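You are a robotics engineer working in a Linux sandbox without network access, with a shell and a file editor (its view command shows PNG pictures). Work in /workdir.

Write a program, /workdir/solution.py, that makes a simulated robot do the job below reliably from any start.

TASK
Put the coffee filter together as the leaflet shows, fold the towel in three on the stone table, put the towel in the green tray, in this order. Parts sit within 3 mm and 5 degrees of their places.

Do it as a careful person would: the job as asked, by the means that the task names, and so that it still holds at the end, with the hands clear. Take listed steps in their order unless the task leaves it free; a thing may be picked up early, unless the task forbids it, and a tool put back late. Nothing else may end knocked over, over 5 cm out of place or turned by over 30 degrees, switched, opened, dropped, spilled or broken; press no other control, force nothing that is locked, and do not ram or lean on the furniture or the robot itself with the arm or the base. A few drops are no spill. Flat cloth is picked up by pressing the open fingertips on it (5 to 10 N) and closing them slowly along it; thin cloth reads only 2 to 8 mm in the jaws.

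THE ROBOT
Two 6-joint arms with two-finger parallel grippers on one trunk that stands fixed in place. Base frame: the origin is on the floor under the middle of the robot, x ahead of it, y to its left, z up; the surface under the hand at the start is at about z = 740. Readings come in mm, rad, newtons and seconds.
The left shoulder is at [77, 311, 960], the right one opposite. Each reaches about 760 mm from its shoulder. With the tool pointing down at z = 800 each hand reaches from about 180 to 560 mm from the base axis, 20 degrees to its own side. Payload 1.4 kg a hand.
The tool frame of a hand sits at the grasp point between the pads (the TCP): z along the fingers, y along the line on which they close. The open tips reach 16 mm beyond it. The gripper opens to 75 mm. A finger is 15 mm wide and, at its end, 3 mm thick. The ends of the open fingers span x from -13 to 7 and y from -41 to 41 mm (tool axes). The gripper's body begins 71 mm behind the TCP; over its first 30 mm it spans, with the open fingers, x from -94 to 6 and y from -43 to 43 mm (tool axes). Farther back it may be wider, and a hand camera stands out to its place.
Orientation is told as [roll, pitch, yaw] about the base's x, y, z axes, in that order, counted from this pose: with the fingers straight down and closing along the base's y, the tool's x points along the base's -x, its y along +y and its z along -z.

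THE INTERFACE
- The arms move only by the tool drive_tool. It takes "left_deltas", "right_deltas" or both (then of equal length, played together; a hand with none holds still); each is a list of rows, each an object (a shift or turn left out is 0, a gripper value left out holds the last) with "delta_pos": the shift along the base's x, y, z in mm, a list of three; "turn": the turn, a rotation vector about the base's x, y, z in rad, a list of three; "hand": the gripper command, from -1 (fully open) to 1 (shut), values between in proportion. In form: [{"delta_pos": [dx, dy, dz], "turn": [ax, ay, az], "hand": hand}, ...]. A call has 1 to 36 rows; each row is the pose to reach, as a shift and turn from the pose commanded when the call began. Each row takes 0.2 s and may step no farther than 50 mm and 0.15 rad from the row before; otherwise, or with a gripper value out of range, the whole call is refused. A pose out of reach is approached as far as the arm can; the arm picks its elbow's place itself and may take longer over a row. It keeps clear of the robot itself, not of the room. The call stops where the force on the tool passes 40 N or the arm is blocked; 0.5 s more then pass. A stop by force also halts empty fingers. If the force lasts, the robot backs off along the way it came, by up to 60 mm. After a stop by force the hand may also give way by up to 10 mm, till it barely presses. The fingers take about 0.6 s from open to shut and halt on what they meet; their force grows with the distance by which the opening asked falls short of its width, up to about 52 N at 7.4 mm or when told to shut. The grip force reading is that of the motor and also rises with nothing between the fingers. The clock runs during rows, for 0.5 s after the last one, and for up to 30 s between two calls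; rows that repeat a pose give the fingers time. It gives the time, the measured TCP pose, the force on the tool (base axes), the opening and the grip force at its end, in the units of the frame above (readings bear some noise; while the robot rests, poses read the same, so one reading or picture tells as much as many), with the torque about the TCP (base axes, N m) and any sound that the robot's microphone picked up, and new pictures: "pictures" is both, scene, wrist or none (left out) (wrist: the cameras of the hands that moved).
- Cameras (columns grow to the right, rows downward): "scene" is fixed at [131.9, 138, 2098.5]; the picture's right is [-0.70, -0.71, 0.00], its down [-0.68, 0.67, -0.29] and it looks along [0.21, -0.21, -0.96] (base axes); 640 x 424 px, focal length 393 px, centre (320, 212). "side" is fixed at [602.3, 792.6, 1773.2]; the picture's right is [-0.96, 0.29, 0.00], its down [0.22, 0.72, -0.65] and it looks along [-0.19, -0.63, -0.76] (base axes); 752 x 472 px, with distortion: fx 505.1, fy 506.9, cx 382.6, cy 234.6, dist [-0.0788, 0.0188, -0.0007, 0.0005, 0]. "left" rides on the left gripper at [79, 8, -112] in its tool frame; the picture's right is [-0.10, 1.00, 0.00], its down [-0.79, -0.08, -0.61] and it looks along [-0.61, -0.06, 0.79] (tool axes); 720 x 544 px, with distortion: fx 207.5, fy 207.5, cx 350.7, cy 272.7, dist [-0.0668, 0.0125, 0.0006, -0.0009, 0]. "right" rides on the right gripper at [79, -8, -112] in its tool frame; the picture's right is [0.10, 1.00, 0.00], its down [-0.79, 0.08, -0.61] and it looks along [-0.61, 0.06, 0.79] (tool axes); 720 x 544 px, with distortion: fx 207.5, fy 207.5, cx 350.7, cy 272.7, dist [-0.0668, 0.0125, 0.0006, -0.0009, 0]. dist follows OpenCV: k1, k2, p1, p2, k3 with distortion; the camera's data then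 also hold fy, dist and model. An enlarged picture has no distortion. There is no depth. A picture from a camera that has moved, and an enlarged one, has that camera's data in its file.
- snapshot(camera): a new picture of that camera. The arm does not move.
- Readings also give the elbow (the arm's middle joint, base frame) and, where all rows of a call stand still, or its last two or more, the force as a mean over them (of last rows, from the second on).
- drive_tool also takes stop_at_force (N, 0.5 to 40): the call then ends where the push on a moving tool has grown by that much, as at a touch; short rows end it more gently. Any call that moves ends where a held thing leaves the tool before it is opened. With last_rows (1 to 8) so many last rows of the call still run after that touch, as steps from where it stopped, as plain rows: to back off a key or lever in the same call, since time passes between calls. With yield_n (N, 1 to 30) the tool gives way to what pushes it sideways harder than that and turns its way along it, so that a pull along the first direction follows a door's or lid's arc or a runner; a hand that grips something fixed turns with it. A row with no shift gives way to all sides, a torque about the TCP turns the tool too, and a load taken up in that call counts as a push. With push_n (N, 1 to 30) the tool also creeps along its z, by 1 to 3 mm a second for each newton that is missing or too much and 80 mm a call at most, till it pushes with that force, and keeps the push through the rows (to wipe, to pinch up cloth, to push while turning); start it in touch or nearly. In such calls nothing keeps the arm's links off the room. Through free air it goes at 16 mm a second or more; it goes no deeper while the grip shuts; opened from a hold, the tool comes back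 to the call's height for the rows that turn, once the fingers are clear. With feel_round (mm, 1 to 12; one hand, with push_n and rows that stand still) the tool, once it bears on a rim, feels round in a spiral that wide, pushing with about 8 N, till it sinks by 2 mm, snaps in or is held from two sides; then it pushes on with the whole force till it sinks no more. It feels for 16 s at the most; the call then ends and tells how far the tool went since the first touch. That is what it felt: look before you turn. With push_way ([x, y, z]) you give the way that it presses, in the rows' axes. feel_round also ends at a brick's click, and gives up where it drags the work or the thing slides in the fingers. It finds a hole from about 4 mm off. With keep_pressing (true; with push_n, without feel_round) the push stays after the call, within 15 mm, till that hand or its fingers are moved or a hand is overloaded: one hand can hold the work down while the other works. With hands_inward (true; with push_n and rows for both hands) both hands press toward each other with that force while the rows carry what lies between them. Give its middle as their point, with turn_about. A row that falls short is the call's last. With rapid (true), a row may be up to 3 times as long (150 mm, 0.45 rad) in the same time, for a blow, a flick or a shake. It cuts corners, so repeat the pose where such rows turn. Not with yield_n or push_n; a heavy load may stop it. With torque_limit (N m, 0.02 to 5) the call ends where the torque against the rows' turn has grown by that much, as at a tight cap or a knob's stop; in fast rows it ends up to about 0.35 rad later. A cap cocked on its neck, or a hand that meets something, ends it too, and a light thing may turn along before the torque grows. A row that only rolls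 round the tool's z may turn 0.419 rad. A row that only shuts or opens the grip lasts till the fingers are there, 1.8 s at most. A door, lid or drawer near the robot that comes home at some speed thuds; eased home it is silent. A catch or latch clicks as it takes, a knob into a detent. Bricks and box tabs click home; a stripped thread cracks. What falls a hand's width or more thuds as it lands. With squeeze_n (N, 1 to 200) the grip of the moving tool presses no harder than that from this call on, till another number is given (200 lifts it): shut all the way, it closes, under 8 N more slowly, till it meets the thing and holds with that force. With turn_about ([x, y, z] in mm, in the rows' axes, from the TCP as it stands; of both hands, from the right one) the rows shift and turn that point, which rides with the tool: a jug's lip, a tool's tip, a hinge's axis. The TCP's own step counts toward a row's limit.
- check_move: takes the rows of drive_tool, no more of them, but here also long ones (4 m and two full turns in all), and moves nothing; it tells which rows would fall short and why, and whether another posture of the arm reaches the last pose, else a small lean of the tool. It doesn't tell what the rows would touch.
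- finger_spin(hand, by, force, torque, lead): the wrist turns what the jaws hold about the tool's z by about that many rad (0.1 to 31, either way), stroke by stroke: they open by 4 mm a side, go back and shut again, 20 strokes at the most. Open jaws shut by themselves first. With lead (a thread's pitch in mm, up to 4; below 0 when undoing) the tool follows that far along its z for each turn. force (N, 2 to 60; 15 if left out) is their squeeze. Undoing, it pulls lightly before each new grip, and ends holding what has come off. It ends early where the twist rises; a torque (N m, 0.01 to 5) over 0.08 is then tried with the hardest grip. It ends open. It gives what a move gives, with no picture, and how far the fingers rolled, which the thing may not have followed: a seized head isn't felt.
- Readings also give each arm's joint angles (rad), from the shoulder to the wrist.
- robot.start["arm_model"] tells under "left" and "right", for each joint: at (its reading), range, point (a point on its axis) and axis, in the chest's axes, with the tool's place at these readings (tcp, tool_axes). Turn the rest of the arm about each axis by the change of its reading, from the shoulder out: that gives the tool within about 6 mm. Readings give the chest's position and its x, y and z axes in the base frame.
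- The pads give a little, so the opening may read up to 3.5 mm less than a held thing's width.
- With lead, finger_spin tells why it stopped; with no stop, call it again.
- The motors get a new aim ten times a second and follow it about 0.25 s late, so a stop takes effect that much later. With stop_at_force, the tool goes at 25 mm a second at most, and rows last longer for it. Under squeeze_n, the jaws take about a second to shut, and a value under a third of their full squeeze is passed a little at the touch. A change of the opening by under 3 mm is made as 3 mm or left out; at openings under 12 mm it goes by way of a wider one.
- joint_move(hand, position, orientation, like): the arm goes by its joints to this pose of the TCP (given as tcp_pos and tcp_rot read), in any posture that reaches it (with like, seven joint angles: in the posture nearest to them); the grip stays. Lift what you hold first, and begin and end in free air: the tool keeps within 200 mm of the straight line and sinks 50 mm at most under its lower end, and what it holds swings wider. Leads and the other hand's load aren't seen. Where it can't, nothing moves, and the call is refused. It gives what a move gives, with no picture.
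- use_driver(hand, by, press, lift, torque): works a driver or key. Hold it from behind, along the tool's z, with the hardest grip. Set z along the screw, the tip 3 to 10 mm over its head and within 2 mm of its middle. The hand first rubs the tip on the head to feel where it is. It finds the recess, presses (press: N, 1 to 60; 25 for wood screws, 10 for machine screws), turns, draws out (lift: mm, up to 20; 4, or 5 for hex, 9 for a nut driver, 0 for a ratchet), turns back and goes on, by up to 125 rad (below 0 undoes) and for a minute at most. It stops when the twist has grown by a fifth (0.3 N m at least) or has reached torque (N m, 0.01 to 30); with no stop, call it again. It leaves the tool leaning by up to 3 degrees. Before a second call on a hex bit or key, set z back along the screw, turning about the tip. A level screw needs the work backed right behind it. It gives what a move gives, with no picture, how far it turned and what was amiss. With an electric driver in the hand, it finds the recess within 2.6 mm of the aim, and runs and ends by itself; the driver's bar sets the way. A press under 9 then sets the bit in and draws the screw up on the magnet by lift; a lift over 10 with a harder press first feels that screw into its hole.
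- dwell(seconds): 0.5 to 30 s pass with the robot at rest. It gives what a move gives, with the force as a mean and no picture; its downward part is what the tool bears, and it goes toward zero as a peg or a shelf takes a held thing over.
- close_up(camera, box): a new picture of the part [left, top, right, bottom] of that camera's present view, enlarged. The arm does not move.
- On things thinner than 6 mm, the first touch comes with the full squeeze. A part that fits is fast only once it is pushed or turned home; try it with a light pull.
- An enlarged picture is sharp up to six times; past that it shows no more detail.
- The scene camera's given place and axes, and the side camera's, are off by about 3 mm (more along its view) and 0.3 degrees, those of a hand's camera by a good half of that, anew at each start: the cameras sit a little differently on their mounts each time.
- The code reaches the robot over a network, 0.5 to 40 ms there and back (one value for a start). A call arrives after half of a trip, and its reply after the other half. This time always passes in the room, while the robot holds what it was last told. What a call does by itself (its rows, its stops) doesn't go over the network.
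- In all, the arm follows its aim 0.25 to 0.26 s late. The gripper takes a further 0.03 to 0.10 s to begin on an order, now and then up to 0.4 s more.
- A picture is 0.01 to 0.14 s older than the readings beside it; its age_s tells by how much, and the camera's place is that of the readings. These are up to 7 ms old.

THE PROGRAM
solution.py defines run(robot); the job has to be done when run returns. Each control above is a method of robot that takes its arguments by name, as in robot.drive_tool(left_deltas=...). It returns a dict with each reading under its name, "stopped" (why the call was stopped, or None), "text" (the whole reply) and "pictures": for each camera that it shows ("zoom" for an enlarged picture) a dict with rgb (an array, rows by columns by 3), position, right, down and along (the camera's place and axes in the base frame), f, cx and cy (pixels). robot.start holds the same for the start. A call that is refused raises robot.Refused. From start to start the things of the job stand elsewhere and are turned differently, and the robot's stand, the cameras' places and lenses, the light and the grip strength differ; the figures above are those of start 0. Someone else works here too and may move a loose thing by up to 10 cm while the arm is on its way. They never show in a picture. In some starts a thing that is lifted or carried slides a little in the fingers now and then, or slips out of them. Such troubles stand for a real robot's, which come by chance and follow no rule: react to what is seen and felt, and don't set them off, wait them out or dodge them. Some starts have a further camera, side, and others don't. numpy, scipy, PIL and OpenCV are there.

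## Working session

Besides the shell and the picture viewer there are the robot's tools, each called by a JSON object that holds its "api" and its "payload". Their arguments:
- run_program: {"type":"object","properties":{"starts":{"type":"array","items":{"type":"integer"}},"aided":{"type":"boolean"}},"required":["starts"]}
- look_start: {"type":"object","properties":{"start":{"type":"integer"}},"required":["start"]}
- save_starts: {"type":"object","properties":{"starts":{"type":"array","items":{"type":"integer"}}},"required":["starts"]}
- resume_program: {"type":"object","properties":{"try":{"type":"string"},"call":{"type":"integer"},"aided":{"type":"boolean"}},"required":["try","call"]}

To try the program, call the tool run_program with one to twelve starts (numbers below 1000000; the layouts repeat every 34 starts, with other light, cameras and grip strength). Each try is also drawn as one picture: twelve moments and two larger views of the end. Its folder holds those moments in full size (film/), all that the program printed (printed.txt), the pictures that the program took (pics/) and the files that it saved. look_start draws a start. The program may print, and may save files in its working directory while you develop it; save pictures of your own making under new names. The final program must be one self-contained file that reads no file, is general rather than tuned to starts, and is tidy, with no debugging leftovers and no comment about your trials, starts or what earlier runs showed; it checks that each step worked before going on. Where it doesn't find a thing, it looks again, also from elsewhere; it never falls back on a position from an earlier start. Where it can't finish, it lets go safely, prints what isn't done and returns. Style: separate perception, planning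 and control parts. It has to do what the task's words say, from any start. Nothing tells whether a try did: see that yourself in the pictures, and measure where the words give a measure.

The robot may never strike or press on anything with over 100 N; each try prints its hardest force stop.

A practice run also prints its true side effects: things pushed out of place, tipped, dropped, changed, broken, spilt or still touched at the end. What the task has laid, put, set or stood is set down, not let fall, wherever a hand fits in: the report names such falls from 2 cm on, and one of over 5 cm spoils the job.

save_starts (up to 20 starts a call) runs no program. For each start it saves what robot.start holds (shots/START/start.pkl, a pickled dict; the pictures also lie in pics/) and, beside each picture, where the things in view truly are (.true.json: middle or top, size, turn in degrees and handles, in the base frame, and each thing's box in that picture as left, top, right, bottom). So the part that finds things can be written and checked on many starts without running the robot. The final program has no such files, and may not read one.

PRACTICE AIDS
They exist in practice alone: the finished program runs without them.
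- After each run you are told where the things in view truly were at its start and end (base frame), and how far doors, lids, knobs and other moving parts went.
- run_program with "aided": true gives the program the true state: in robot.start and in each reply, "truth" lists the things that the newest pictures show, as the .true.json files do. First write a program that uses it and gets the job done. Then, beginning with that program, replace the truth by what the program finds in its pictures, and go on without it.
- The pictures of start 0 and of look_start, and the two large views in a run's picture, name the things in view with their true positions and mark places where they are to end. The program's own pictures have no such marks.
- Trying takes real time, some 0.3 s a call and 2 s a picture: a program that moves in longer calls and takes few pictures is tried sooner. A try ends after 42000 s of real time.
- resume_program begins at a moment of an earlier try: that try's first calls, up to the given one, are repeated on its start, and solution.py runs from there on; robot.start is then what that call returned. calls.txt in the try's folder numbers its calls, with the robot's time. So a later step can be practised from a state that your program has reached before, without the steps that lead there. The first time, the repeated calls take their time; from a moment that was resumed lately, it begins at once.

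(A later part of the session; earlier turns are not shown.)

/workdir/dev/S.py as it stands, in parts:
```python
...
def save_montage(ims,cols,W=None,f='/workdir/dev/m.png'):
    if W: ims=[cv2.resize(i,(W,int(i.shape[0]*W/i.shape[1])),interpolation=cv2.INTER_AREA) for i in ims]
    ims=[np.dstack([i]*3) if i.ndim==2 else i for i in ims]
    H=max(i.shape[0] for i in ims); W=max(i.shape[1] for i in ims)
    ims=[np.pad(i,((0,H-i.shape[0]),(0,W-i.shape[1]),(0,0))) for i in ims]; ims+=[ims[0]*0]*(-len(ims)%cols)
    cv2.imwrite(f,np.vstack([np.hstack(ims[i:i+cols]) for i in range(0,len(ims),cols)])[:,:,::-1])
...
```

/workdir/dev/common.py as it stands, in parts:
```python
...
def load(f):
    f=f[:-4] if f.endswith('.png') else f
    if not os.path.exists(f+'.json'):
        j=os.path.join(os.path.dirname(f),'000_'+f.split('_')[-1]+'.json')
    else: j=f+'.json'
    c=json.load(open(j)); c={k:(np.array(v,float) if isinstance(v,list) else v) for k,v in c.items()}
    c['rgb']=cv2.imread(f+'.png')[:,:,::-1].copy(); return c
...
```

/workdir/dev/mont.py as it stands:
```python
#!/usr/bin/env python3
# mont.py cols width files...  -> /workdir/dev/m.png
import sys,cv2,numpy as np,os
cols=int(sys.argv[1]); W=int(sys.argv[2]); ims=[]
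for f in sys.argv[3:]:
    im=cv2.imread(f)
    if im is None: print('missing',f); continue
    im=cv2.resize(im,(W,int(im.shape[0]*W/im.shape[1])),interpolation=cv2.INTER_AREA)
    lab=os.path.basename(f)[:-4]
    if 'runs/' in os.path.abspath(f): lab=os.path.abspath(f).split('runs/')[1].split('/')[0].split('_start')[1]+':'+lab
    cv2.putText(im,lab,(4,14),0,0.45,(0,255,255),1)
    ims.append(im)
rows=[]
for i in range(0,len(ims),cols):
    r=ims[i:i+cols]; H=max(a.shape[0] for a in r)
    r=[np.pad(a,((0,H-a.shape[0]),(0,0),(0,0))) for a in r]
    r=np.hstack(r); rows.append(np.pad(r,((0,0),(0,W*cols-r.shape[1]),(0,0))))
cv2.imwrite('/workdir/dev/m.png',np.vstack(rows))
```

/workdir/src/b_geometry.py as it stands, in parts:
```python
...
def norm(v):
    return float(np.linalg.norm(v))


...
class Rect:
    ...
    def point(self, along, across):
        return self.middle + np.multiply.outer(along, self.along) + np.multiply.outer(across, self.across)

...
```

```bash
cd /workdir; for s in 3 10 4; do echo "== $s"; grep -E "^(TRACK|NOTE|STEP|EXC|CAL|\w*Error|Failure)|stop" runs/019_start$s/log.txt | cut -c1-230 | sed 's/  */ /g'; done
```

```text
== 3
CAL {'right': (659, 0.64), 'scene': (188, 0.14), 'left': (718, 0.48)} [ 0.5 -0.9 1.7 -3.8 -0.3 5.5 0.5 1.7] [-1.3 0.9 -0.9 1.2 -0.4 -0.2 0.9 1.1] [-2.3 -4. ] [ 7.2 -5.3]
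TRACK #53 plunger seen 1.00 moved [-19.1 7.9 41.4] tilt 1.3/0 err [ 131.6 -108.3 39.4]
TRACK #53 lid seen 1.00 moved [ 0.8 -0.3 -2.7] tilt 1.3/0 err [ 3.4 -1.7 -4.7]
TRACK #56 cup seen 1.00 moved [2.5 3. 0.9] tilt 11.3/0 err [-254.3 -71. -0.5]
TRACK #56 chamber seen 1.00 moved [ 0.9 2.6 -9. ] tilt 11.3/12 err [ 4.6 3.1 -6.3]
TRACK #59 cup seen 1.00 moved [ 4.7 -0.7 -4.3] tilt 1.3/0 err [ 5.2 -3.8 -6.3]
TRACK #59 chamber seen 1.00 moved [ 5.1 -0.6 -14.3] tilt 1.3/0 err [222.1 147.2 -8.3]
TRACK #62 plunger seen 0.91 moved [ 1.1 -1.5 -5.9] tilt 1.9/0 err [ 6.4 1.1 -7.9]
TRACK #62 lid seen 0.29 moved [ 6.9 0. -8.8] tilt 25.7/0 err [-137. 114.9 -11.4]
STEP survey
STEP cup True
TRACK #65 chamber seen 0.00 moved [0. 0. 0.] tilt 11.3/0 err [-37.4 81.1 -2.3]
STEP chamber False
== 10
CAL {'right': (723, 0.55), 'left': (746, 0.43), 'scene': (174, 0.13)} [-0.3 -0.5 1.5 1.2 0.5 0.8 0.4 1.2] [ 0.3 0.2 0.5 0.8 -0.4 0.9 0.5 1.1] [-5.1 2. ] [-12. 2.5]
TRACK #53 plunger seen 1.00 moved [-21.3 4.4 42.5] tilt 1.1/19 err [-118.3 85.1 42.5]
TRACK #53 lid seen 0.99 moved [ 0.1 -1.5 -2.9] tilt 1.2/0 err [-3. 0.4 -4.9]
TRACK #56 cup seen 1.00 moved [ 0.7 -1.2 5.4] tilt 0.7/0 err [-218.9 -4.5 3.4]
TRACK #56 chamber seen 1.00 moved [ 1.5 0.5 -4.6] tilt 0.7/0 err [-2. -0.4 -6.6]
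TRACK #59 cup seen 0.29 moved [ -5.6 4.4 -11. ] tilt 16.9/0 err [-31. -90.3 -11.7]
TRACK #59 plunger seen 0.94 moved [ 1.1 -0.6 -5.6] tilt 18.3/19 err [-1.5 -0.9 -6.7]
TRACK #59 lid seen 0.33 moved [ 2.8 -6.5 -3.5] tilt 7.6/0 err [ 94.1 -77.6 -5.6]
TRACK #62 cup seen 0.97 moved [-0.9 -0. -4.6] tilt 1.2/0 err [-2.2 -1.3 -6.6]
TRACK #62 chamber seen 0.98 moved [ 1.6 1.7 -14.5] tilt 1.2/0 err [214.6 2.7 -16.5]
TRACK #62 plunger seen 0.37 moved [-13.2 -3.1 36.1] tilt 24.0/19 err [ 5.8 87.5 34.1]
TRACK #62 lid seen 0.49 moved [-6.3 -9.1 33.8] tilt 3.9/0 err [102.7 11. 31.7]
STEP survey
STEP cup True
TRACK #65 chamber seen 1.00 moved [-0.6 0.3 2.7] tilt 1.8/0 err [-3.2 0. -3.9]
#68 t=76/120 l[5] [291.4, 212.2, 801.5] F[0.4, 0.8, 1.1] op 74.9 {'stop_at_force': 9.0}
TRACK #73 chamber seen 0.84 moved [ 0.9 -1.6 0.8] tilt 0.9/0 err [-1.8 -0.9 -4.8]
#74 t=83/132 l[10] [305.0, 210.0, 909.2] F[-1.3, 0.2, -1.0] op 37.2 stopped in row 4 (left hand): the held thing left the tool; the commanded pose is now the measured one
TRACK #79 cup seen 1.00 moved [0.6 0.5 3.1] tilt 0.6/0 err [-1.3 -1.1 -3.4]
STEP chamber False
== 4
CAL {'left': (738, 0.38), 'scene': (182, 0.2), 'right': (638, 0.65)} [ 0.3 -0.2 0.7 -2.7 0.7 -0.9 0.8 0.9] [ 0.5 0.7 -1.1 0.4 1.2 -3.1 1. 1.1] [4.2 0.4] [4.5 1.2]
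TRACK #53 plunger seen 1.00 moved [-21.3 -2.2 41.8] tilt 0.9/0 err [151.9 -22.2 39.8]
TRACK #53 lid seen 0.98 moved [ 0.5 0.1 -2.9] tilt 1.0/0 err [ 1.2 1.2 -4.9]
TRACK #56 cup seen 0.99 moved [ 1.3 -0.6 6.2] tilt 0.7/0 err [-257.6 -34.5 4.2]
TRACK #56 chamber seen 0.99 moved [ 0.7 3.4 -3.7] tilt 0.7/0 err [ 1.3 1.6 -5.7]
TRACK #59 cup seen 1.00 moved [ 0.3 1.2 -2.2] tilt 0.8/0 err [ 1.2 0.8 -4.2]
TRACK #59 chamber seen 1.00 moved [ 1.7 5.4 -12.2] tilt 0.8/0 err [260.2 36.8 -14.2]
TRACK #62 plunger seen 0.83 moved [ 2.8 -0.9 -4.3] tilt 0.9/0 err [ 1.5 1.6 -6.3]
TRACK #62 lid seen 0.39 moved [ 4.8 -2.1 -2.7] tilt 18.7/0 err [-168.1 23.4 -5. ]
STEP survey
TRACK #65 cup seen 1.00 moved [ 0.1 -0.7 -1. ] tilt 1.0/0 err [ 1.2 0.1 -5.3]
#70 t=80/119 l[5] [569.9, 276.0, 789.8] F[-0.4, -0.5, 1.6] op 75.0 {'stop_at_force': 9.0}
TRACK #75 cup seen 0.66 moved [-0.1 0.4 2.1] tilt 1.2/1 err [ 2.6 0.3 -6.3]
#78 t=89/135 l[2] [555.2, 273.7, 790.6] F[-0.3, 0.7, 1.5] op 54.4 {'stop_at_force': 6.0}
TRACK #82 cup seen 1.00 moved [ 2. -0. -5.7] tilt 0.8/0 err [ 2. 0.6 -5.7]
STEP cup True
TRACK #85 chamber seen 1.00 moved [ 0.6 -0.2 1.1] tilt 0.8/0 err [ 1.8 1.3 -4.6]
#88 t=101/152 l[5] [312.1, 246.3, 799.4] F[-0.5, -1.2, 1.0] op 75.0 {'stop_at_force': 9.0}
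TRACK #98 chamber seen 0.72 moved [ 0.5 0.8 -0. ] tilt 1.2/0 err [ 1.2 0.9 -4.7]
TRACK #106 chamber seen 0.37 moved [-0.8 -1. -0.3] tilt 2.0/2 err [-0.3 -2. -6. ]
TRACK #106 cup seen 0.98 moved [-1.4 -0.2 0.3] tilt 0.8/0 err [ 0.7 0.5 -5.4]
TRACK #111 chamber seen 0.36 moved [ 1. -0.1 -1.1] tilt 1.2/3 err [ 1.3 -3.8 -6.7]
TRACK #111 cup seen 1.00 moved [0.1 0. 0.6] tilt 1.2/0 err [ 0.5 0.4 -4.7]
TRACK #120 chamber seen 0.41 moved [-0.7 0.5 0.6] tilt 1.0/3 err [ 0.4 -2.6 -6.1]
TRACK #120 cup seen 0.84 moved [-0.5 -0.4 0.1] tilt 1.3/0 err [-0.1 -0. -4.6]
TRACK #123 chamber seen 0.43 moved [ 2.6 -0.2 -2. ] tilt 1.1/3 err [ 2.8 -2.3 -7.7]
TRACK #123 cup seen 1.00 moved [ 0. -0.4 0.3] tilt 1.5/0 err [-0.2 -0.6 -4.3]
#124 t=135/223 l[2] [554.6, 276.9, 855.9] F[-4.5, 0.5, -1.5] op 54.4 {'stop_at_force': 6.0} stopped in row 2 (left hand): the force on the tool changed by as much as was asked; the commanded pose now lies on the row's line, as far
NOTE lowered chamber 8.1 {'chamber': ([-1.0, 2.0, 63.0], 4)} cup [563. 274. 777.] 0
TRACK #134 chamber seen 0.42 moved [-0.8 0.3 1.5] tilt 3.9/3 err [ 2. -0.7 -6.3]
TRACK #134 cup seen 0.98 moved [0.4 2.3 0.1] tilt 1.7/0 err [-0.9 1.8 -4.2]
TRACK #137 chamber seen 0.42 moved [ 0.4 0.1 -0.4] tilt 4.0/2 err [ 2.1 1. -7.4]
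TRACK #137 cup seen 1.00 moved [-0.4 0. -0.1] tilt 1.7/0 err [-1.3 1.8 -4.4]
TRACK #146 chamber seen 0.46 moved [ 3.2 -0.5 -1.9] tilt 3.8/2 err [ 4.8 -1.3 -10. ]
TRACK #146 cup seen 1.00 moved [ 0.1 -1.4 -0.1] tilt 1.7/0 err [-1.2 0.5 -4.5]
#147 t=152/266 l[2] [555.7, 277.2, 854.5] F[-4.3, -0.5, -1.1] op 54.4 {'stop_at_force': 6.0} stopped in row 2 (left hand): the force on the tool changed by as much as was asked; the commanded pose now lies on the row's line, as fa
NOTE lowered chamber 6.2 {'chamber': ([-2.0, 2.0, 62.0], 6)} cup [563. 275. 777.] 0
NOTE felt chamber 2.3 {'chamber': ([3.0, -1.0, 58.0], 9)} cup [557. 279. 778.] 2
TRACK #156 chamber seen 0.49 moved [ 8.5 1.9 -0.8] tilt 6.6/8 err [ 11. -2.8 -13.1]
NOTE top chamber [ 8.5 1.9 -0.8] {'chamber': ([1.0, -1.0, 59.0], 8)} cup [557. 280. 777.] 0
STEP chamber True
TRACK #161 plunger seen 0.96 moved [ 1. -1.6 1.3] tilt 0.6/0 err [ 2.4 0.1 -5. ]
#166 t=182/333 l[3] [285.7, 317.8, 792.2] F[0.6, 1.1, 1.5] op 35.1 {'stop_at_force': 9.0}
TRACK #176 plunger seen 0.97 moved [-0.7 -1.2 0.3] tilt 0.7/0 err [ 2.3 1. -4.8]
#177 t=194/351 l[12] [294.2, 319.0, 932.8] F[-0.5, 0.0, -1.2] op 0.0 stopped in row 4 (left hand): the held thing left the tool; the commanded pose is now the measured one
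TRACK #182 chamber seen 0.86 moved [0.4 5.1 8.3] tilt 3.3/8 err [ 4.8 1.1 -4.1]
STEP plunger False
```

```bash
cd /workdir; python3 dev/mont.py 4 470 runs/019_start4/p_{085,098,106,111,123,146,156,176}.png runs/019_start4/s_*.png; grep -E "^#(6[5-9]|7[0-8]) " runs/019_start10/log.txt | cut -c1-200;  grep -E "^#(17[0-9]) " runs/019_start4/log.txt | cut -c1-200; grep -h "^PINCH" runs/017*/log.txt | awk '{print $NF}' | tr '\n' ' '
```

```text
#66 t=72/116 l[1] [293.1, 211.2, 845.0] F[1.1, -0.2, -0.8] op 74.9 
#68 t=76/120 l[5] [291.4, 212.2, 801.5] F[0.4, 0.8, 1.1] op 74.9 {'stop_at_force': 9.0}
#70 t=79/125 l[1] [292.1, 211.1, 800.3] F[-0.3, 0.4, 0.7] op 55.1 {'squeeze_n': 20.0}
#71 t=80/127 l[2] [293.8, 212.2, 822.1] F[0.2, -0.8, -1.9] op 55.1 
#74 t=83/132 l[10] [305.0, 210.0, 909.2] F[-1.3, 0.2, -1.0] op 37.2  stopped in row 4 (left hand): the held thing left the tool; the commanded pose is now the measured one
#75 t=86/137 l[14] [508.0, 218.2, 883.7] F[-5.2, 1.0, -0.9] op 0.0 
#77 t=88/139 l[1] [506.0, 215.7, 886.3] F[0.3, 0.5, -1.3] op 0.0 
#170 t=186/337 l[1] [287.8, 320.6, 792.2] F[0.1, -0.3, 1.1] op 35.1 
#172 t=188/340 l[1] [292.3, 319.5, 792.9] F[-1.1, 0.7, -0.8] op 35.1 
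#173 t=190/344 l[1] [293.2, 319.6, 793.1] F[-1.5, 0.6, 2.0] op 11.1 {'squeeze_n': 20.0}
#174 t=191/346 l[2] [292.3, 319.2, 815.1] F[-0.7, 1.0, -2.4] op 11.1 
#177 t=194/351 l[12] [294.2, 319.0, 932.8] F[-0.5, 0.0, -1.2] op 0.0  stopped in row 4 (left hand): the held thing left the tool; the commanded pose is now the measured one
#178 t=198/357 l[19] [561.7, 272.6, 934.9] F[-6.8, 0.3, -1.7] op 0.0 
5.9] 4.5] 4.1] 5.4] 2.5] 1.7] 74.8] 81.1] 8.8] 2.6] -1.7] -2.7] 3.2] 0.8] 4.1] -0.6] -2.6] 2.1] 2.2] 1.1] 0.2] 0.2] 0.2] 3.8] -2.9] -1.1] -2.4] -1.1] 2.7] -1.4] -0.7] 1.1] 0.5] 2.7] 3.2] -2.1] 2.4] -0.8] 3.9] 1.8] 4.2] 6.4] 5.8] 
```

View /workdir/dev/m.png

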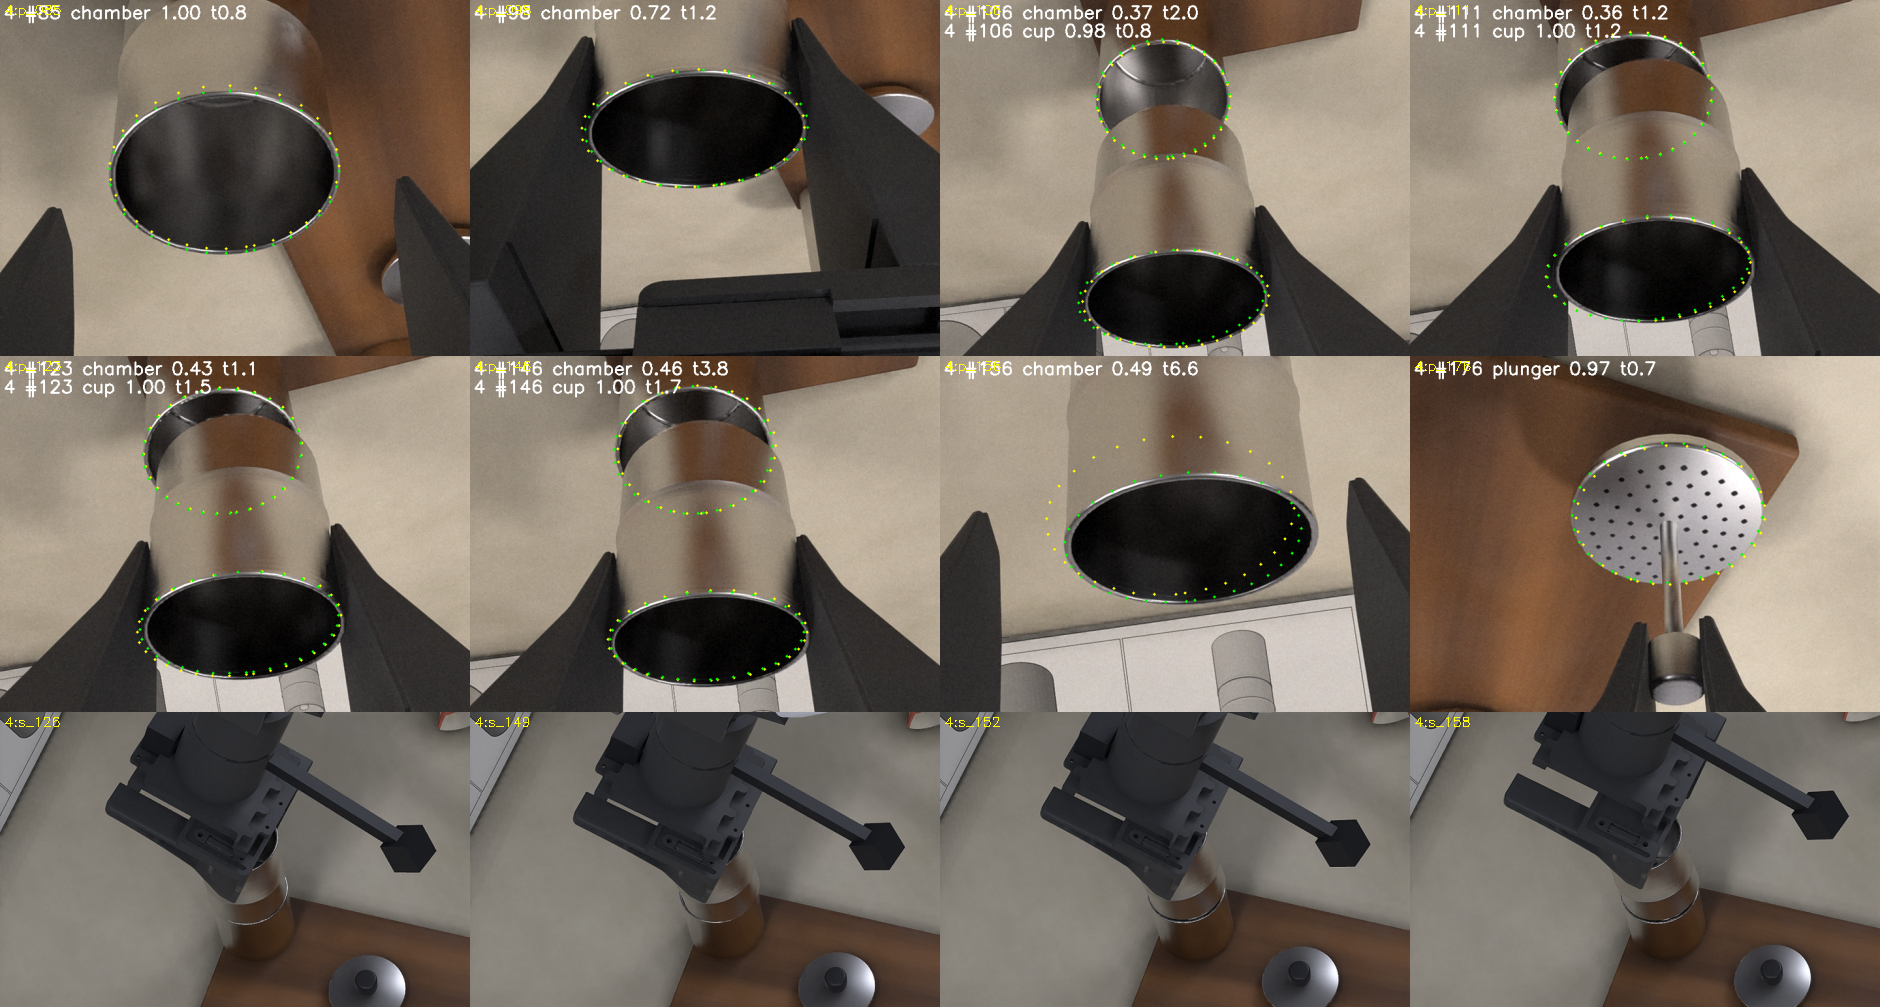

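```bash
cd /workdir; for s in 0 13 19; do echo "== $s"; grep -E "^(NOTE|STEP|EXC|\w*Error|Failure)|stopped" runs/019_start$s/log.txt | cut -c1-170 | sed 's/  */ /g'; done; ls runs/019_start{0,19,13}/p_*.png | sed 's/.*start//' | tr '\n' ' '; cd dev; python3 - <<'E'
from S import *
import types
ims=[]
for f in ('019_start4/p_106','019_start4/p_123'):
    v,tab,rec,T,off,pose=pickle.load(open(f'../runs/{f}.pkl','rb')); ims.append(cv2.resize(np.clip(v.rgb*1.4,0,255).astype(np.uint8)[:,130:590],None,fx=2,fy=2,interpolation=cv2.INTER_CUBIC))
save_montage(ims,2)
E
```

```text
== 0
STEP survey
STEP cup True
#128 t=134/179 l[2] [500.0, 238.5, 855.9] F[-4.2, 0.5, -1.2] op 55.1 {'stop_at_force': 6.0} stopped in row 2 (left hand): the force on the tool changed by as much as was 
NOTE lowered chamber 10.4 {'chamber': ([3.0, -1.0, 63.0], 4)} cup [493. 241. 777.] 0
STEP chamber False
== 13
STEP survey
STEP cup True
#136 t=138/178 l[2] [559.7, 365.9, 855.7] F[-1.9, 0.3, -0.6] op 54.8 {'stop_at_force': 6.0} stopped in row 2 (left hand): the force on the tool changed by as much as was 
NOTE lowered chamber 6.5 {'chamber': ([-1.0, 0.0, 61.0], 13)} cup [556. 365. 777.] 0
#163 t=158/214 l[3] [558.2, 361.8, 855.7] F[0.8, 0.1, -0.5] op 54.2 {'stop_at_force': 6.0} stopped in row 3 (left hand): the force on the tool changed by as much as was a
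NOTE lowered chamber 5.4 {'chamber': ([-5.0, -2.0, 62.0], 18)} cup [556. 365. 777.] 0
NOTE felt chamber -4.3 {'chamber': ([-1.0, -2.0, 54.0], 38)} cup [544. 360. 783.] 14
NOTE top chamber [0. 0. 0.] {'chamber': ([12.0, 2.0, 53.0], 52)} cup [558. 364. 777.] 0
STEP chamber True
STEP plunger False
== 19
STEP survey
STEP cup True
#114 t=123/208 l[2] [246.6, 221.9, 859.5] F[2.1, -0.8, -0.9] op 54.4 {'stop_at_force': 6.0} stopped in row 2 (left hand): the force on the tool changed by as much as was 
NOTE lowered chamber 8.1 {'chamber': ([0.0, 1.0, 63.0], 5)} cup [244. 222. 777.] 0
#126 t=131/229 l[2] [247.4, 219.5, 856.0] F[-1.4, 0.4, -2.4] op 54.4 {'stop_at_force': 6.0} stopped in row 2 (left hand): the force on the tool changed by as much as was 
NOTE lowered chamber 5.6 {'chamber': ([1.0, -1.0, 60.0], 9)} cup [243. 222. 777.] 0
NOTE felt chamber 4.4 {'chamber': ([2.0, -1.0, 59.0], 10)} cup [242. 223. 777.] 0
#141 t=156/301 l[2] [245.6, 223.8, 856.1] F[1.3, -0.4, -1.9] op 54.4 {'stop_at_force': 6.0} stopped in row 2 (left hand): the force on the tool changed by as much as was 
NOTE lowered chamber 6.6 {'chamber': ([3.0, 0.0, 60.0], 5)} cup [240. 224. 777.] 0
NOTE felt chamber 2.3 {'chamber': ([0.0, 0.0, 56.0], 1)} cup [242. 223. 777.] 0
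NOTE top chamber [ 1.2 -2.7 2.8] {'chamber': ([0.0, 0.0, 56.0], 0)} cup [242. 223. 777.] 0
STEP chamber True
#187 t=211/445 l[8] [255.8, 217.3, 860.9] F[-0.1, -0.5, 0.4] op 11.1 {'stop_at_force': 6.0} stopped in row 6 (left hand): the force on the tool changed by as much as was 
NOTE lowered plunger 25.8 {'chamber': ([7.0, -2.0, 55.0], 7), 'plunger': ([3.0, -1.0, 56.0], 2)} cup [246. 222. 780.] 7
STEP plunger False
0/p_053.png 0/p_056.png 0/p_059.png 0/p_062.png 0/p_065.png 0/p_078.png 0/p_087.png 0/p_090.png 0/p_100.png 0/p_104.png 0/p_115.png 0/p_124.png 0/p_127.png 0/p_142.png 13/p_053.png 13/p_056.png 13/p_059.png 13/p_062.png 13/p_065.png 13/p_080.png 13/p_091.png 13/p_094.png 13/p_112.png 13/p_118.png 13/p_121.png 13/p_130.png 13/p_135.png 13/p_150.png 13/p_159.png 13/p_162.png 13/p_172.png 13/p_177.png 13/p_187.png 13/p_195.png 19/p_053.png 19/p_056.png 19/p_059.png 19/p_062.png 19/p_065.png 19/p_075.png 19/p_084.png 19/p_087.png 19/p_099.png 19/p_105.png 19/p_110.png 19/p_113.png 19/p_122.png 19/p_125.png 19/p_137.png 19/p_140.png 19/p_150.png 19/p_155.png 19/p_167.png 19/p_173.png 19/p_178.png 19/p_183.png 19/p_186.png 19/p_197.png 
```

View /workdir/dev/m.png

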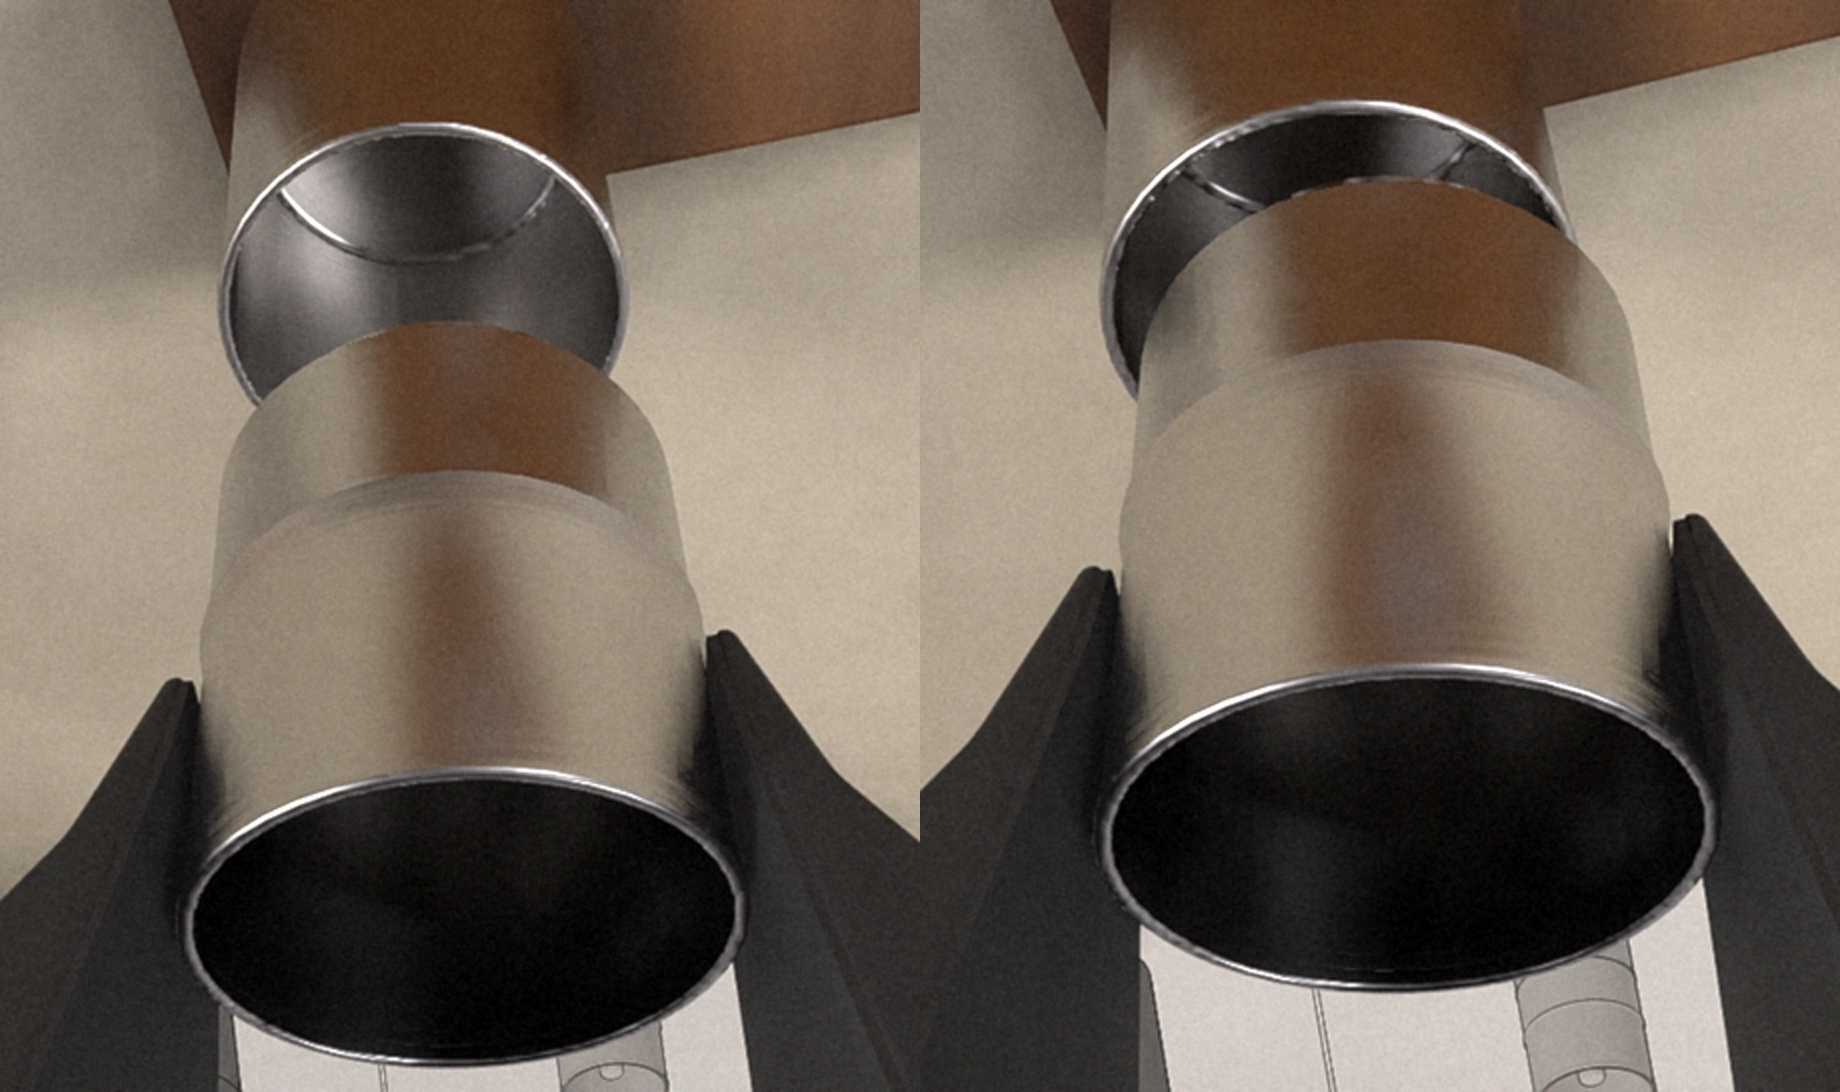

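```bash
cd /workdir; ls runs/00[1-4]*/pics/*zoom.png | head -30; python3 dev/mont.py 3 620 runs/019_start19/p_{155,167,178,186}.png $(ls runs/019_start19/s_*.png | tail -2)
```

```text
runs/003_start10/pics/001_zoom.png
runs/003_start10/pics/002_zoom.png
runs/003_start10/pics/003_zoom.png
runs/003_start10/pics/004_zoom.png
runs/004_start10/pics/002_zoom.png
runs/004_start10/pics/010_zoom.png
```

View /workdir/dev/m.png

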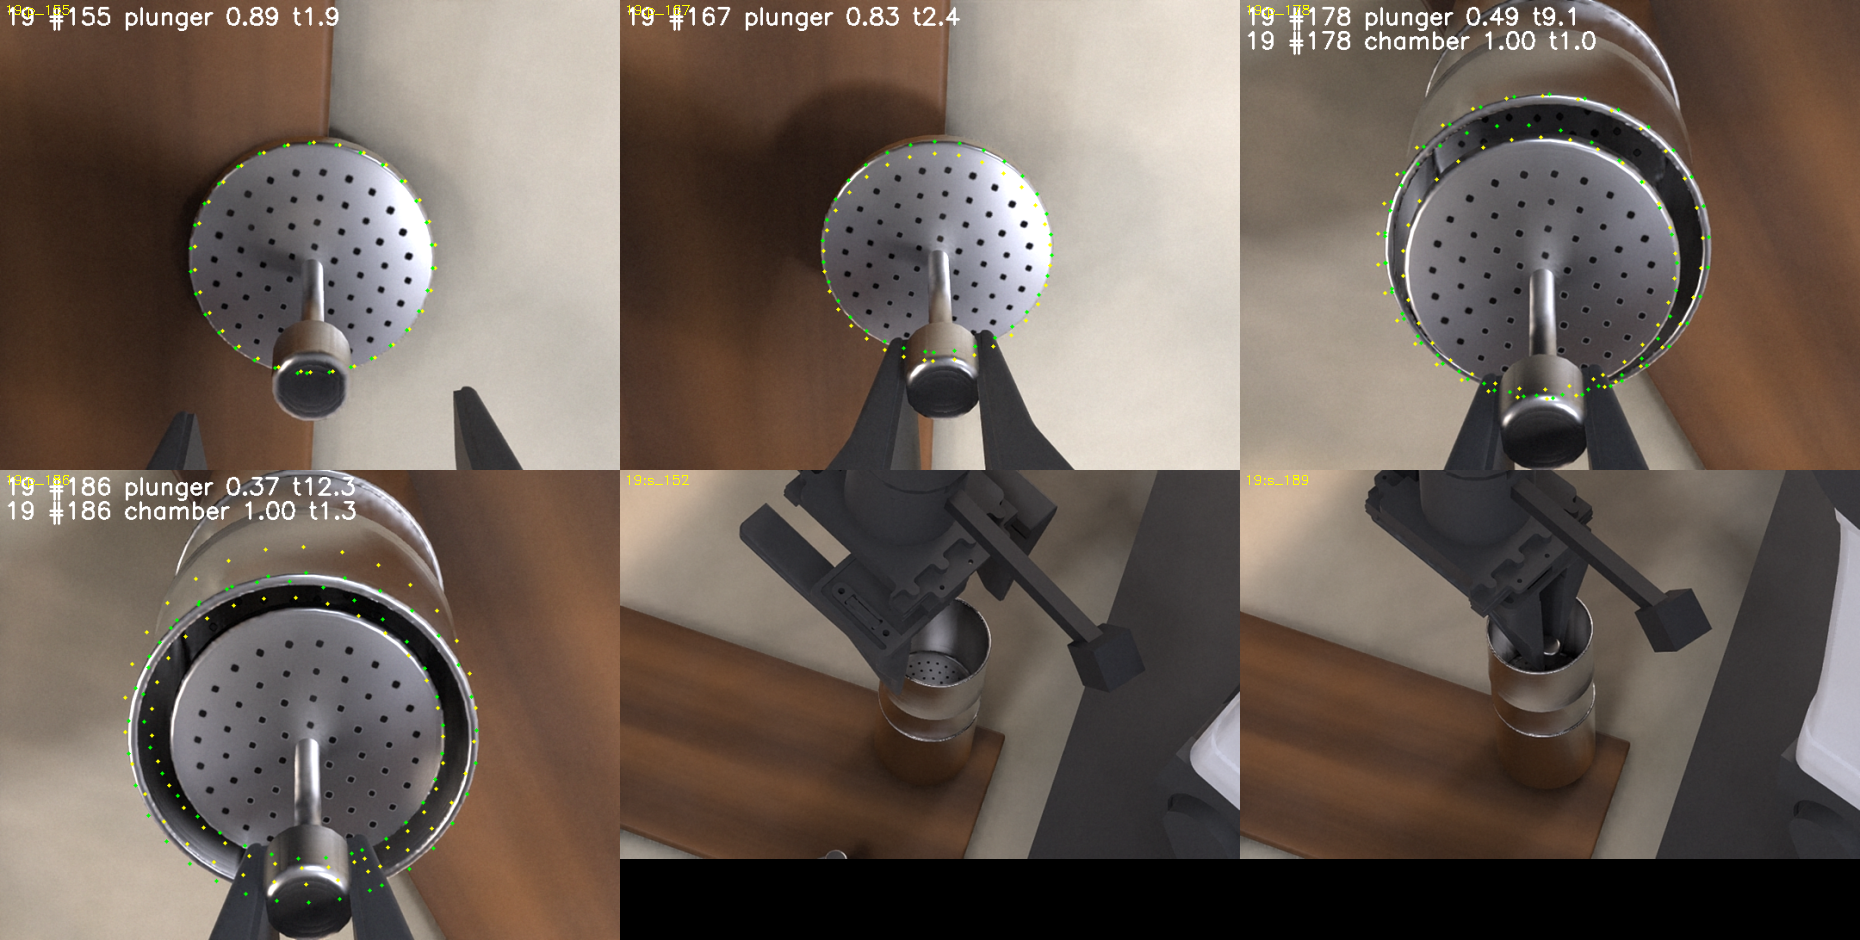

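```bash
cd /workdir; python3 dev/mont.py 2 900 runs/003_start10/pics/00{1,2,4}_zoom.png runs/004_start10/pics/002_zoom.png
```

```text
(no output)
```

View /workdir/dev/m.png

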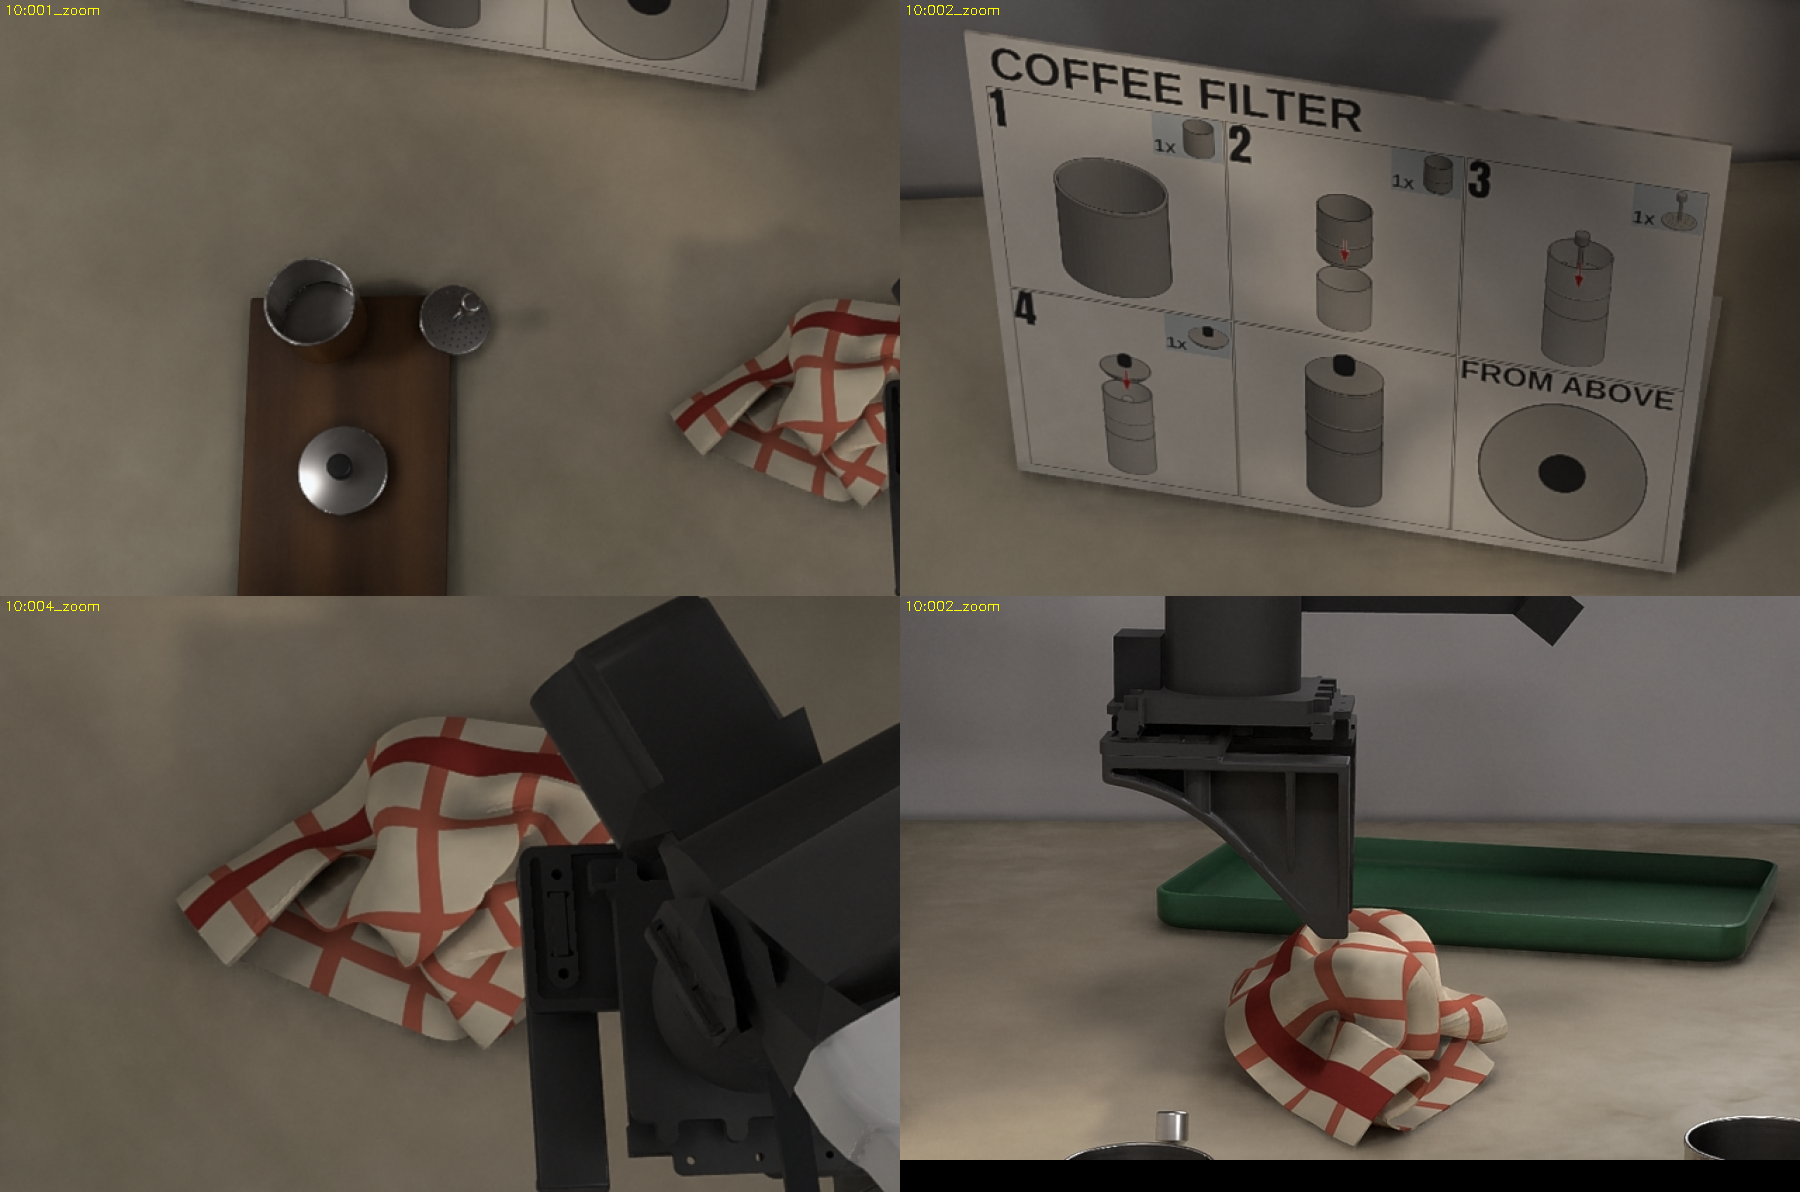

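```bash
cd /workdir/dev; python3 - <<'E'
from S import *
TN={'cup':'plain filter cup','chamber':'pierced filter chamber','plunger':'filter plunger','lid':'filter lid'}
D={k:[] for k in TN}
for f in sorted(glob.glob('../runs/019_start*/p_*.pkl')):
    v,tab,rec,T,off,pose=pickle.load(open(f,'rb'))
    for g,a,p in rec:
        t=T[TN[p.kind.name]]; e=p.point(p.kind.height/2)-t['centre']-off
        if p.seen>0.8 and len(a)==3 and norm(e)<12 and abs(np.degrees(p.tilt)-t['tilt'])<3: D[p.kind.name].append((int(f.split('start')[1].split('/')[0]),v.position[2]-p.centre[2],e[2]))
for k,d in D.items():
    d=np.array(d); S=sorted(set(d[:,0])); A=np.c_[d[:,1],np.array([[x==s for s in S] for x in d[:,0]])]; c=np.linalg.lstsq(A,d[:,2],rcond=None)[0]
    print(k,len(d),'slope %.3f'%c[0],c[1:],'res %.2f'%np.std(A@c-d[:,2]),'mean',d[:,1:].mean(0))
# radial profiles round the held chamber's rim and band
ims=[]
for f in ('019_start4/p_098','019_start4/p_123','019_start0/p_100','019_start0/p_127','019_start13/p_112','019_start19/p_099','019_start19/p_113','019_start13/p_121'):
    v,tab,rec,T,off,pose=pickle.load(open(f'../runs/{f}.pkl','rb')); ims.append(np.clip(v.rgb*1.5,0,255).astype(np.uint8))
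save_montage(ims,4,470)
E
```

```text
cup 15 slope -0.013 [-1.73 -4.02 -3.17 -4.34 -2.61 -0.83] res 0.57 mean [150.9   -4.31]
chamber 14 slope -0.022 [-1.59 -2.54 -2.11 -2.15 -1.07 -1.69] res 0.50 mean [140.7   -4.84]
plunger 13 slope -0.020 [-1.28 -3.37 -2.1  -2.12 -1.31 -0.52] res 0.18 mean [185.05  -5.17]
lid 6 slope -0.021 [ 0.6  -0.22 -0.32 -0.2   0.68 -0.53] res 0.00 mean [223.84  -4.61]
```

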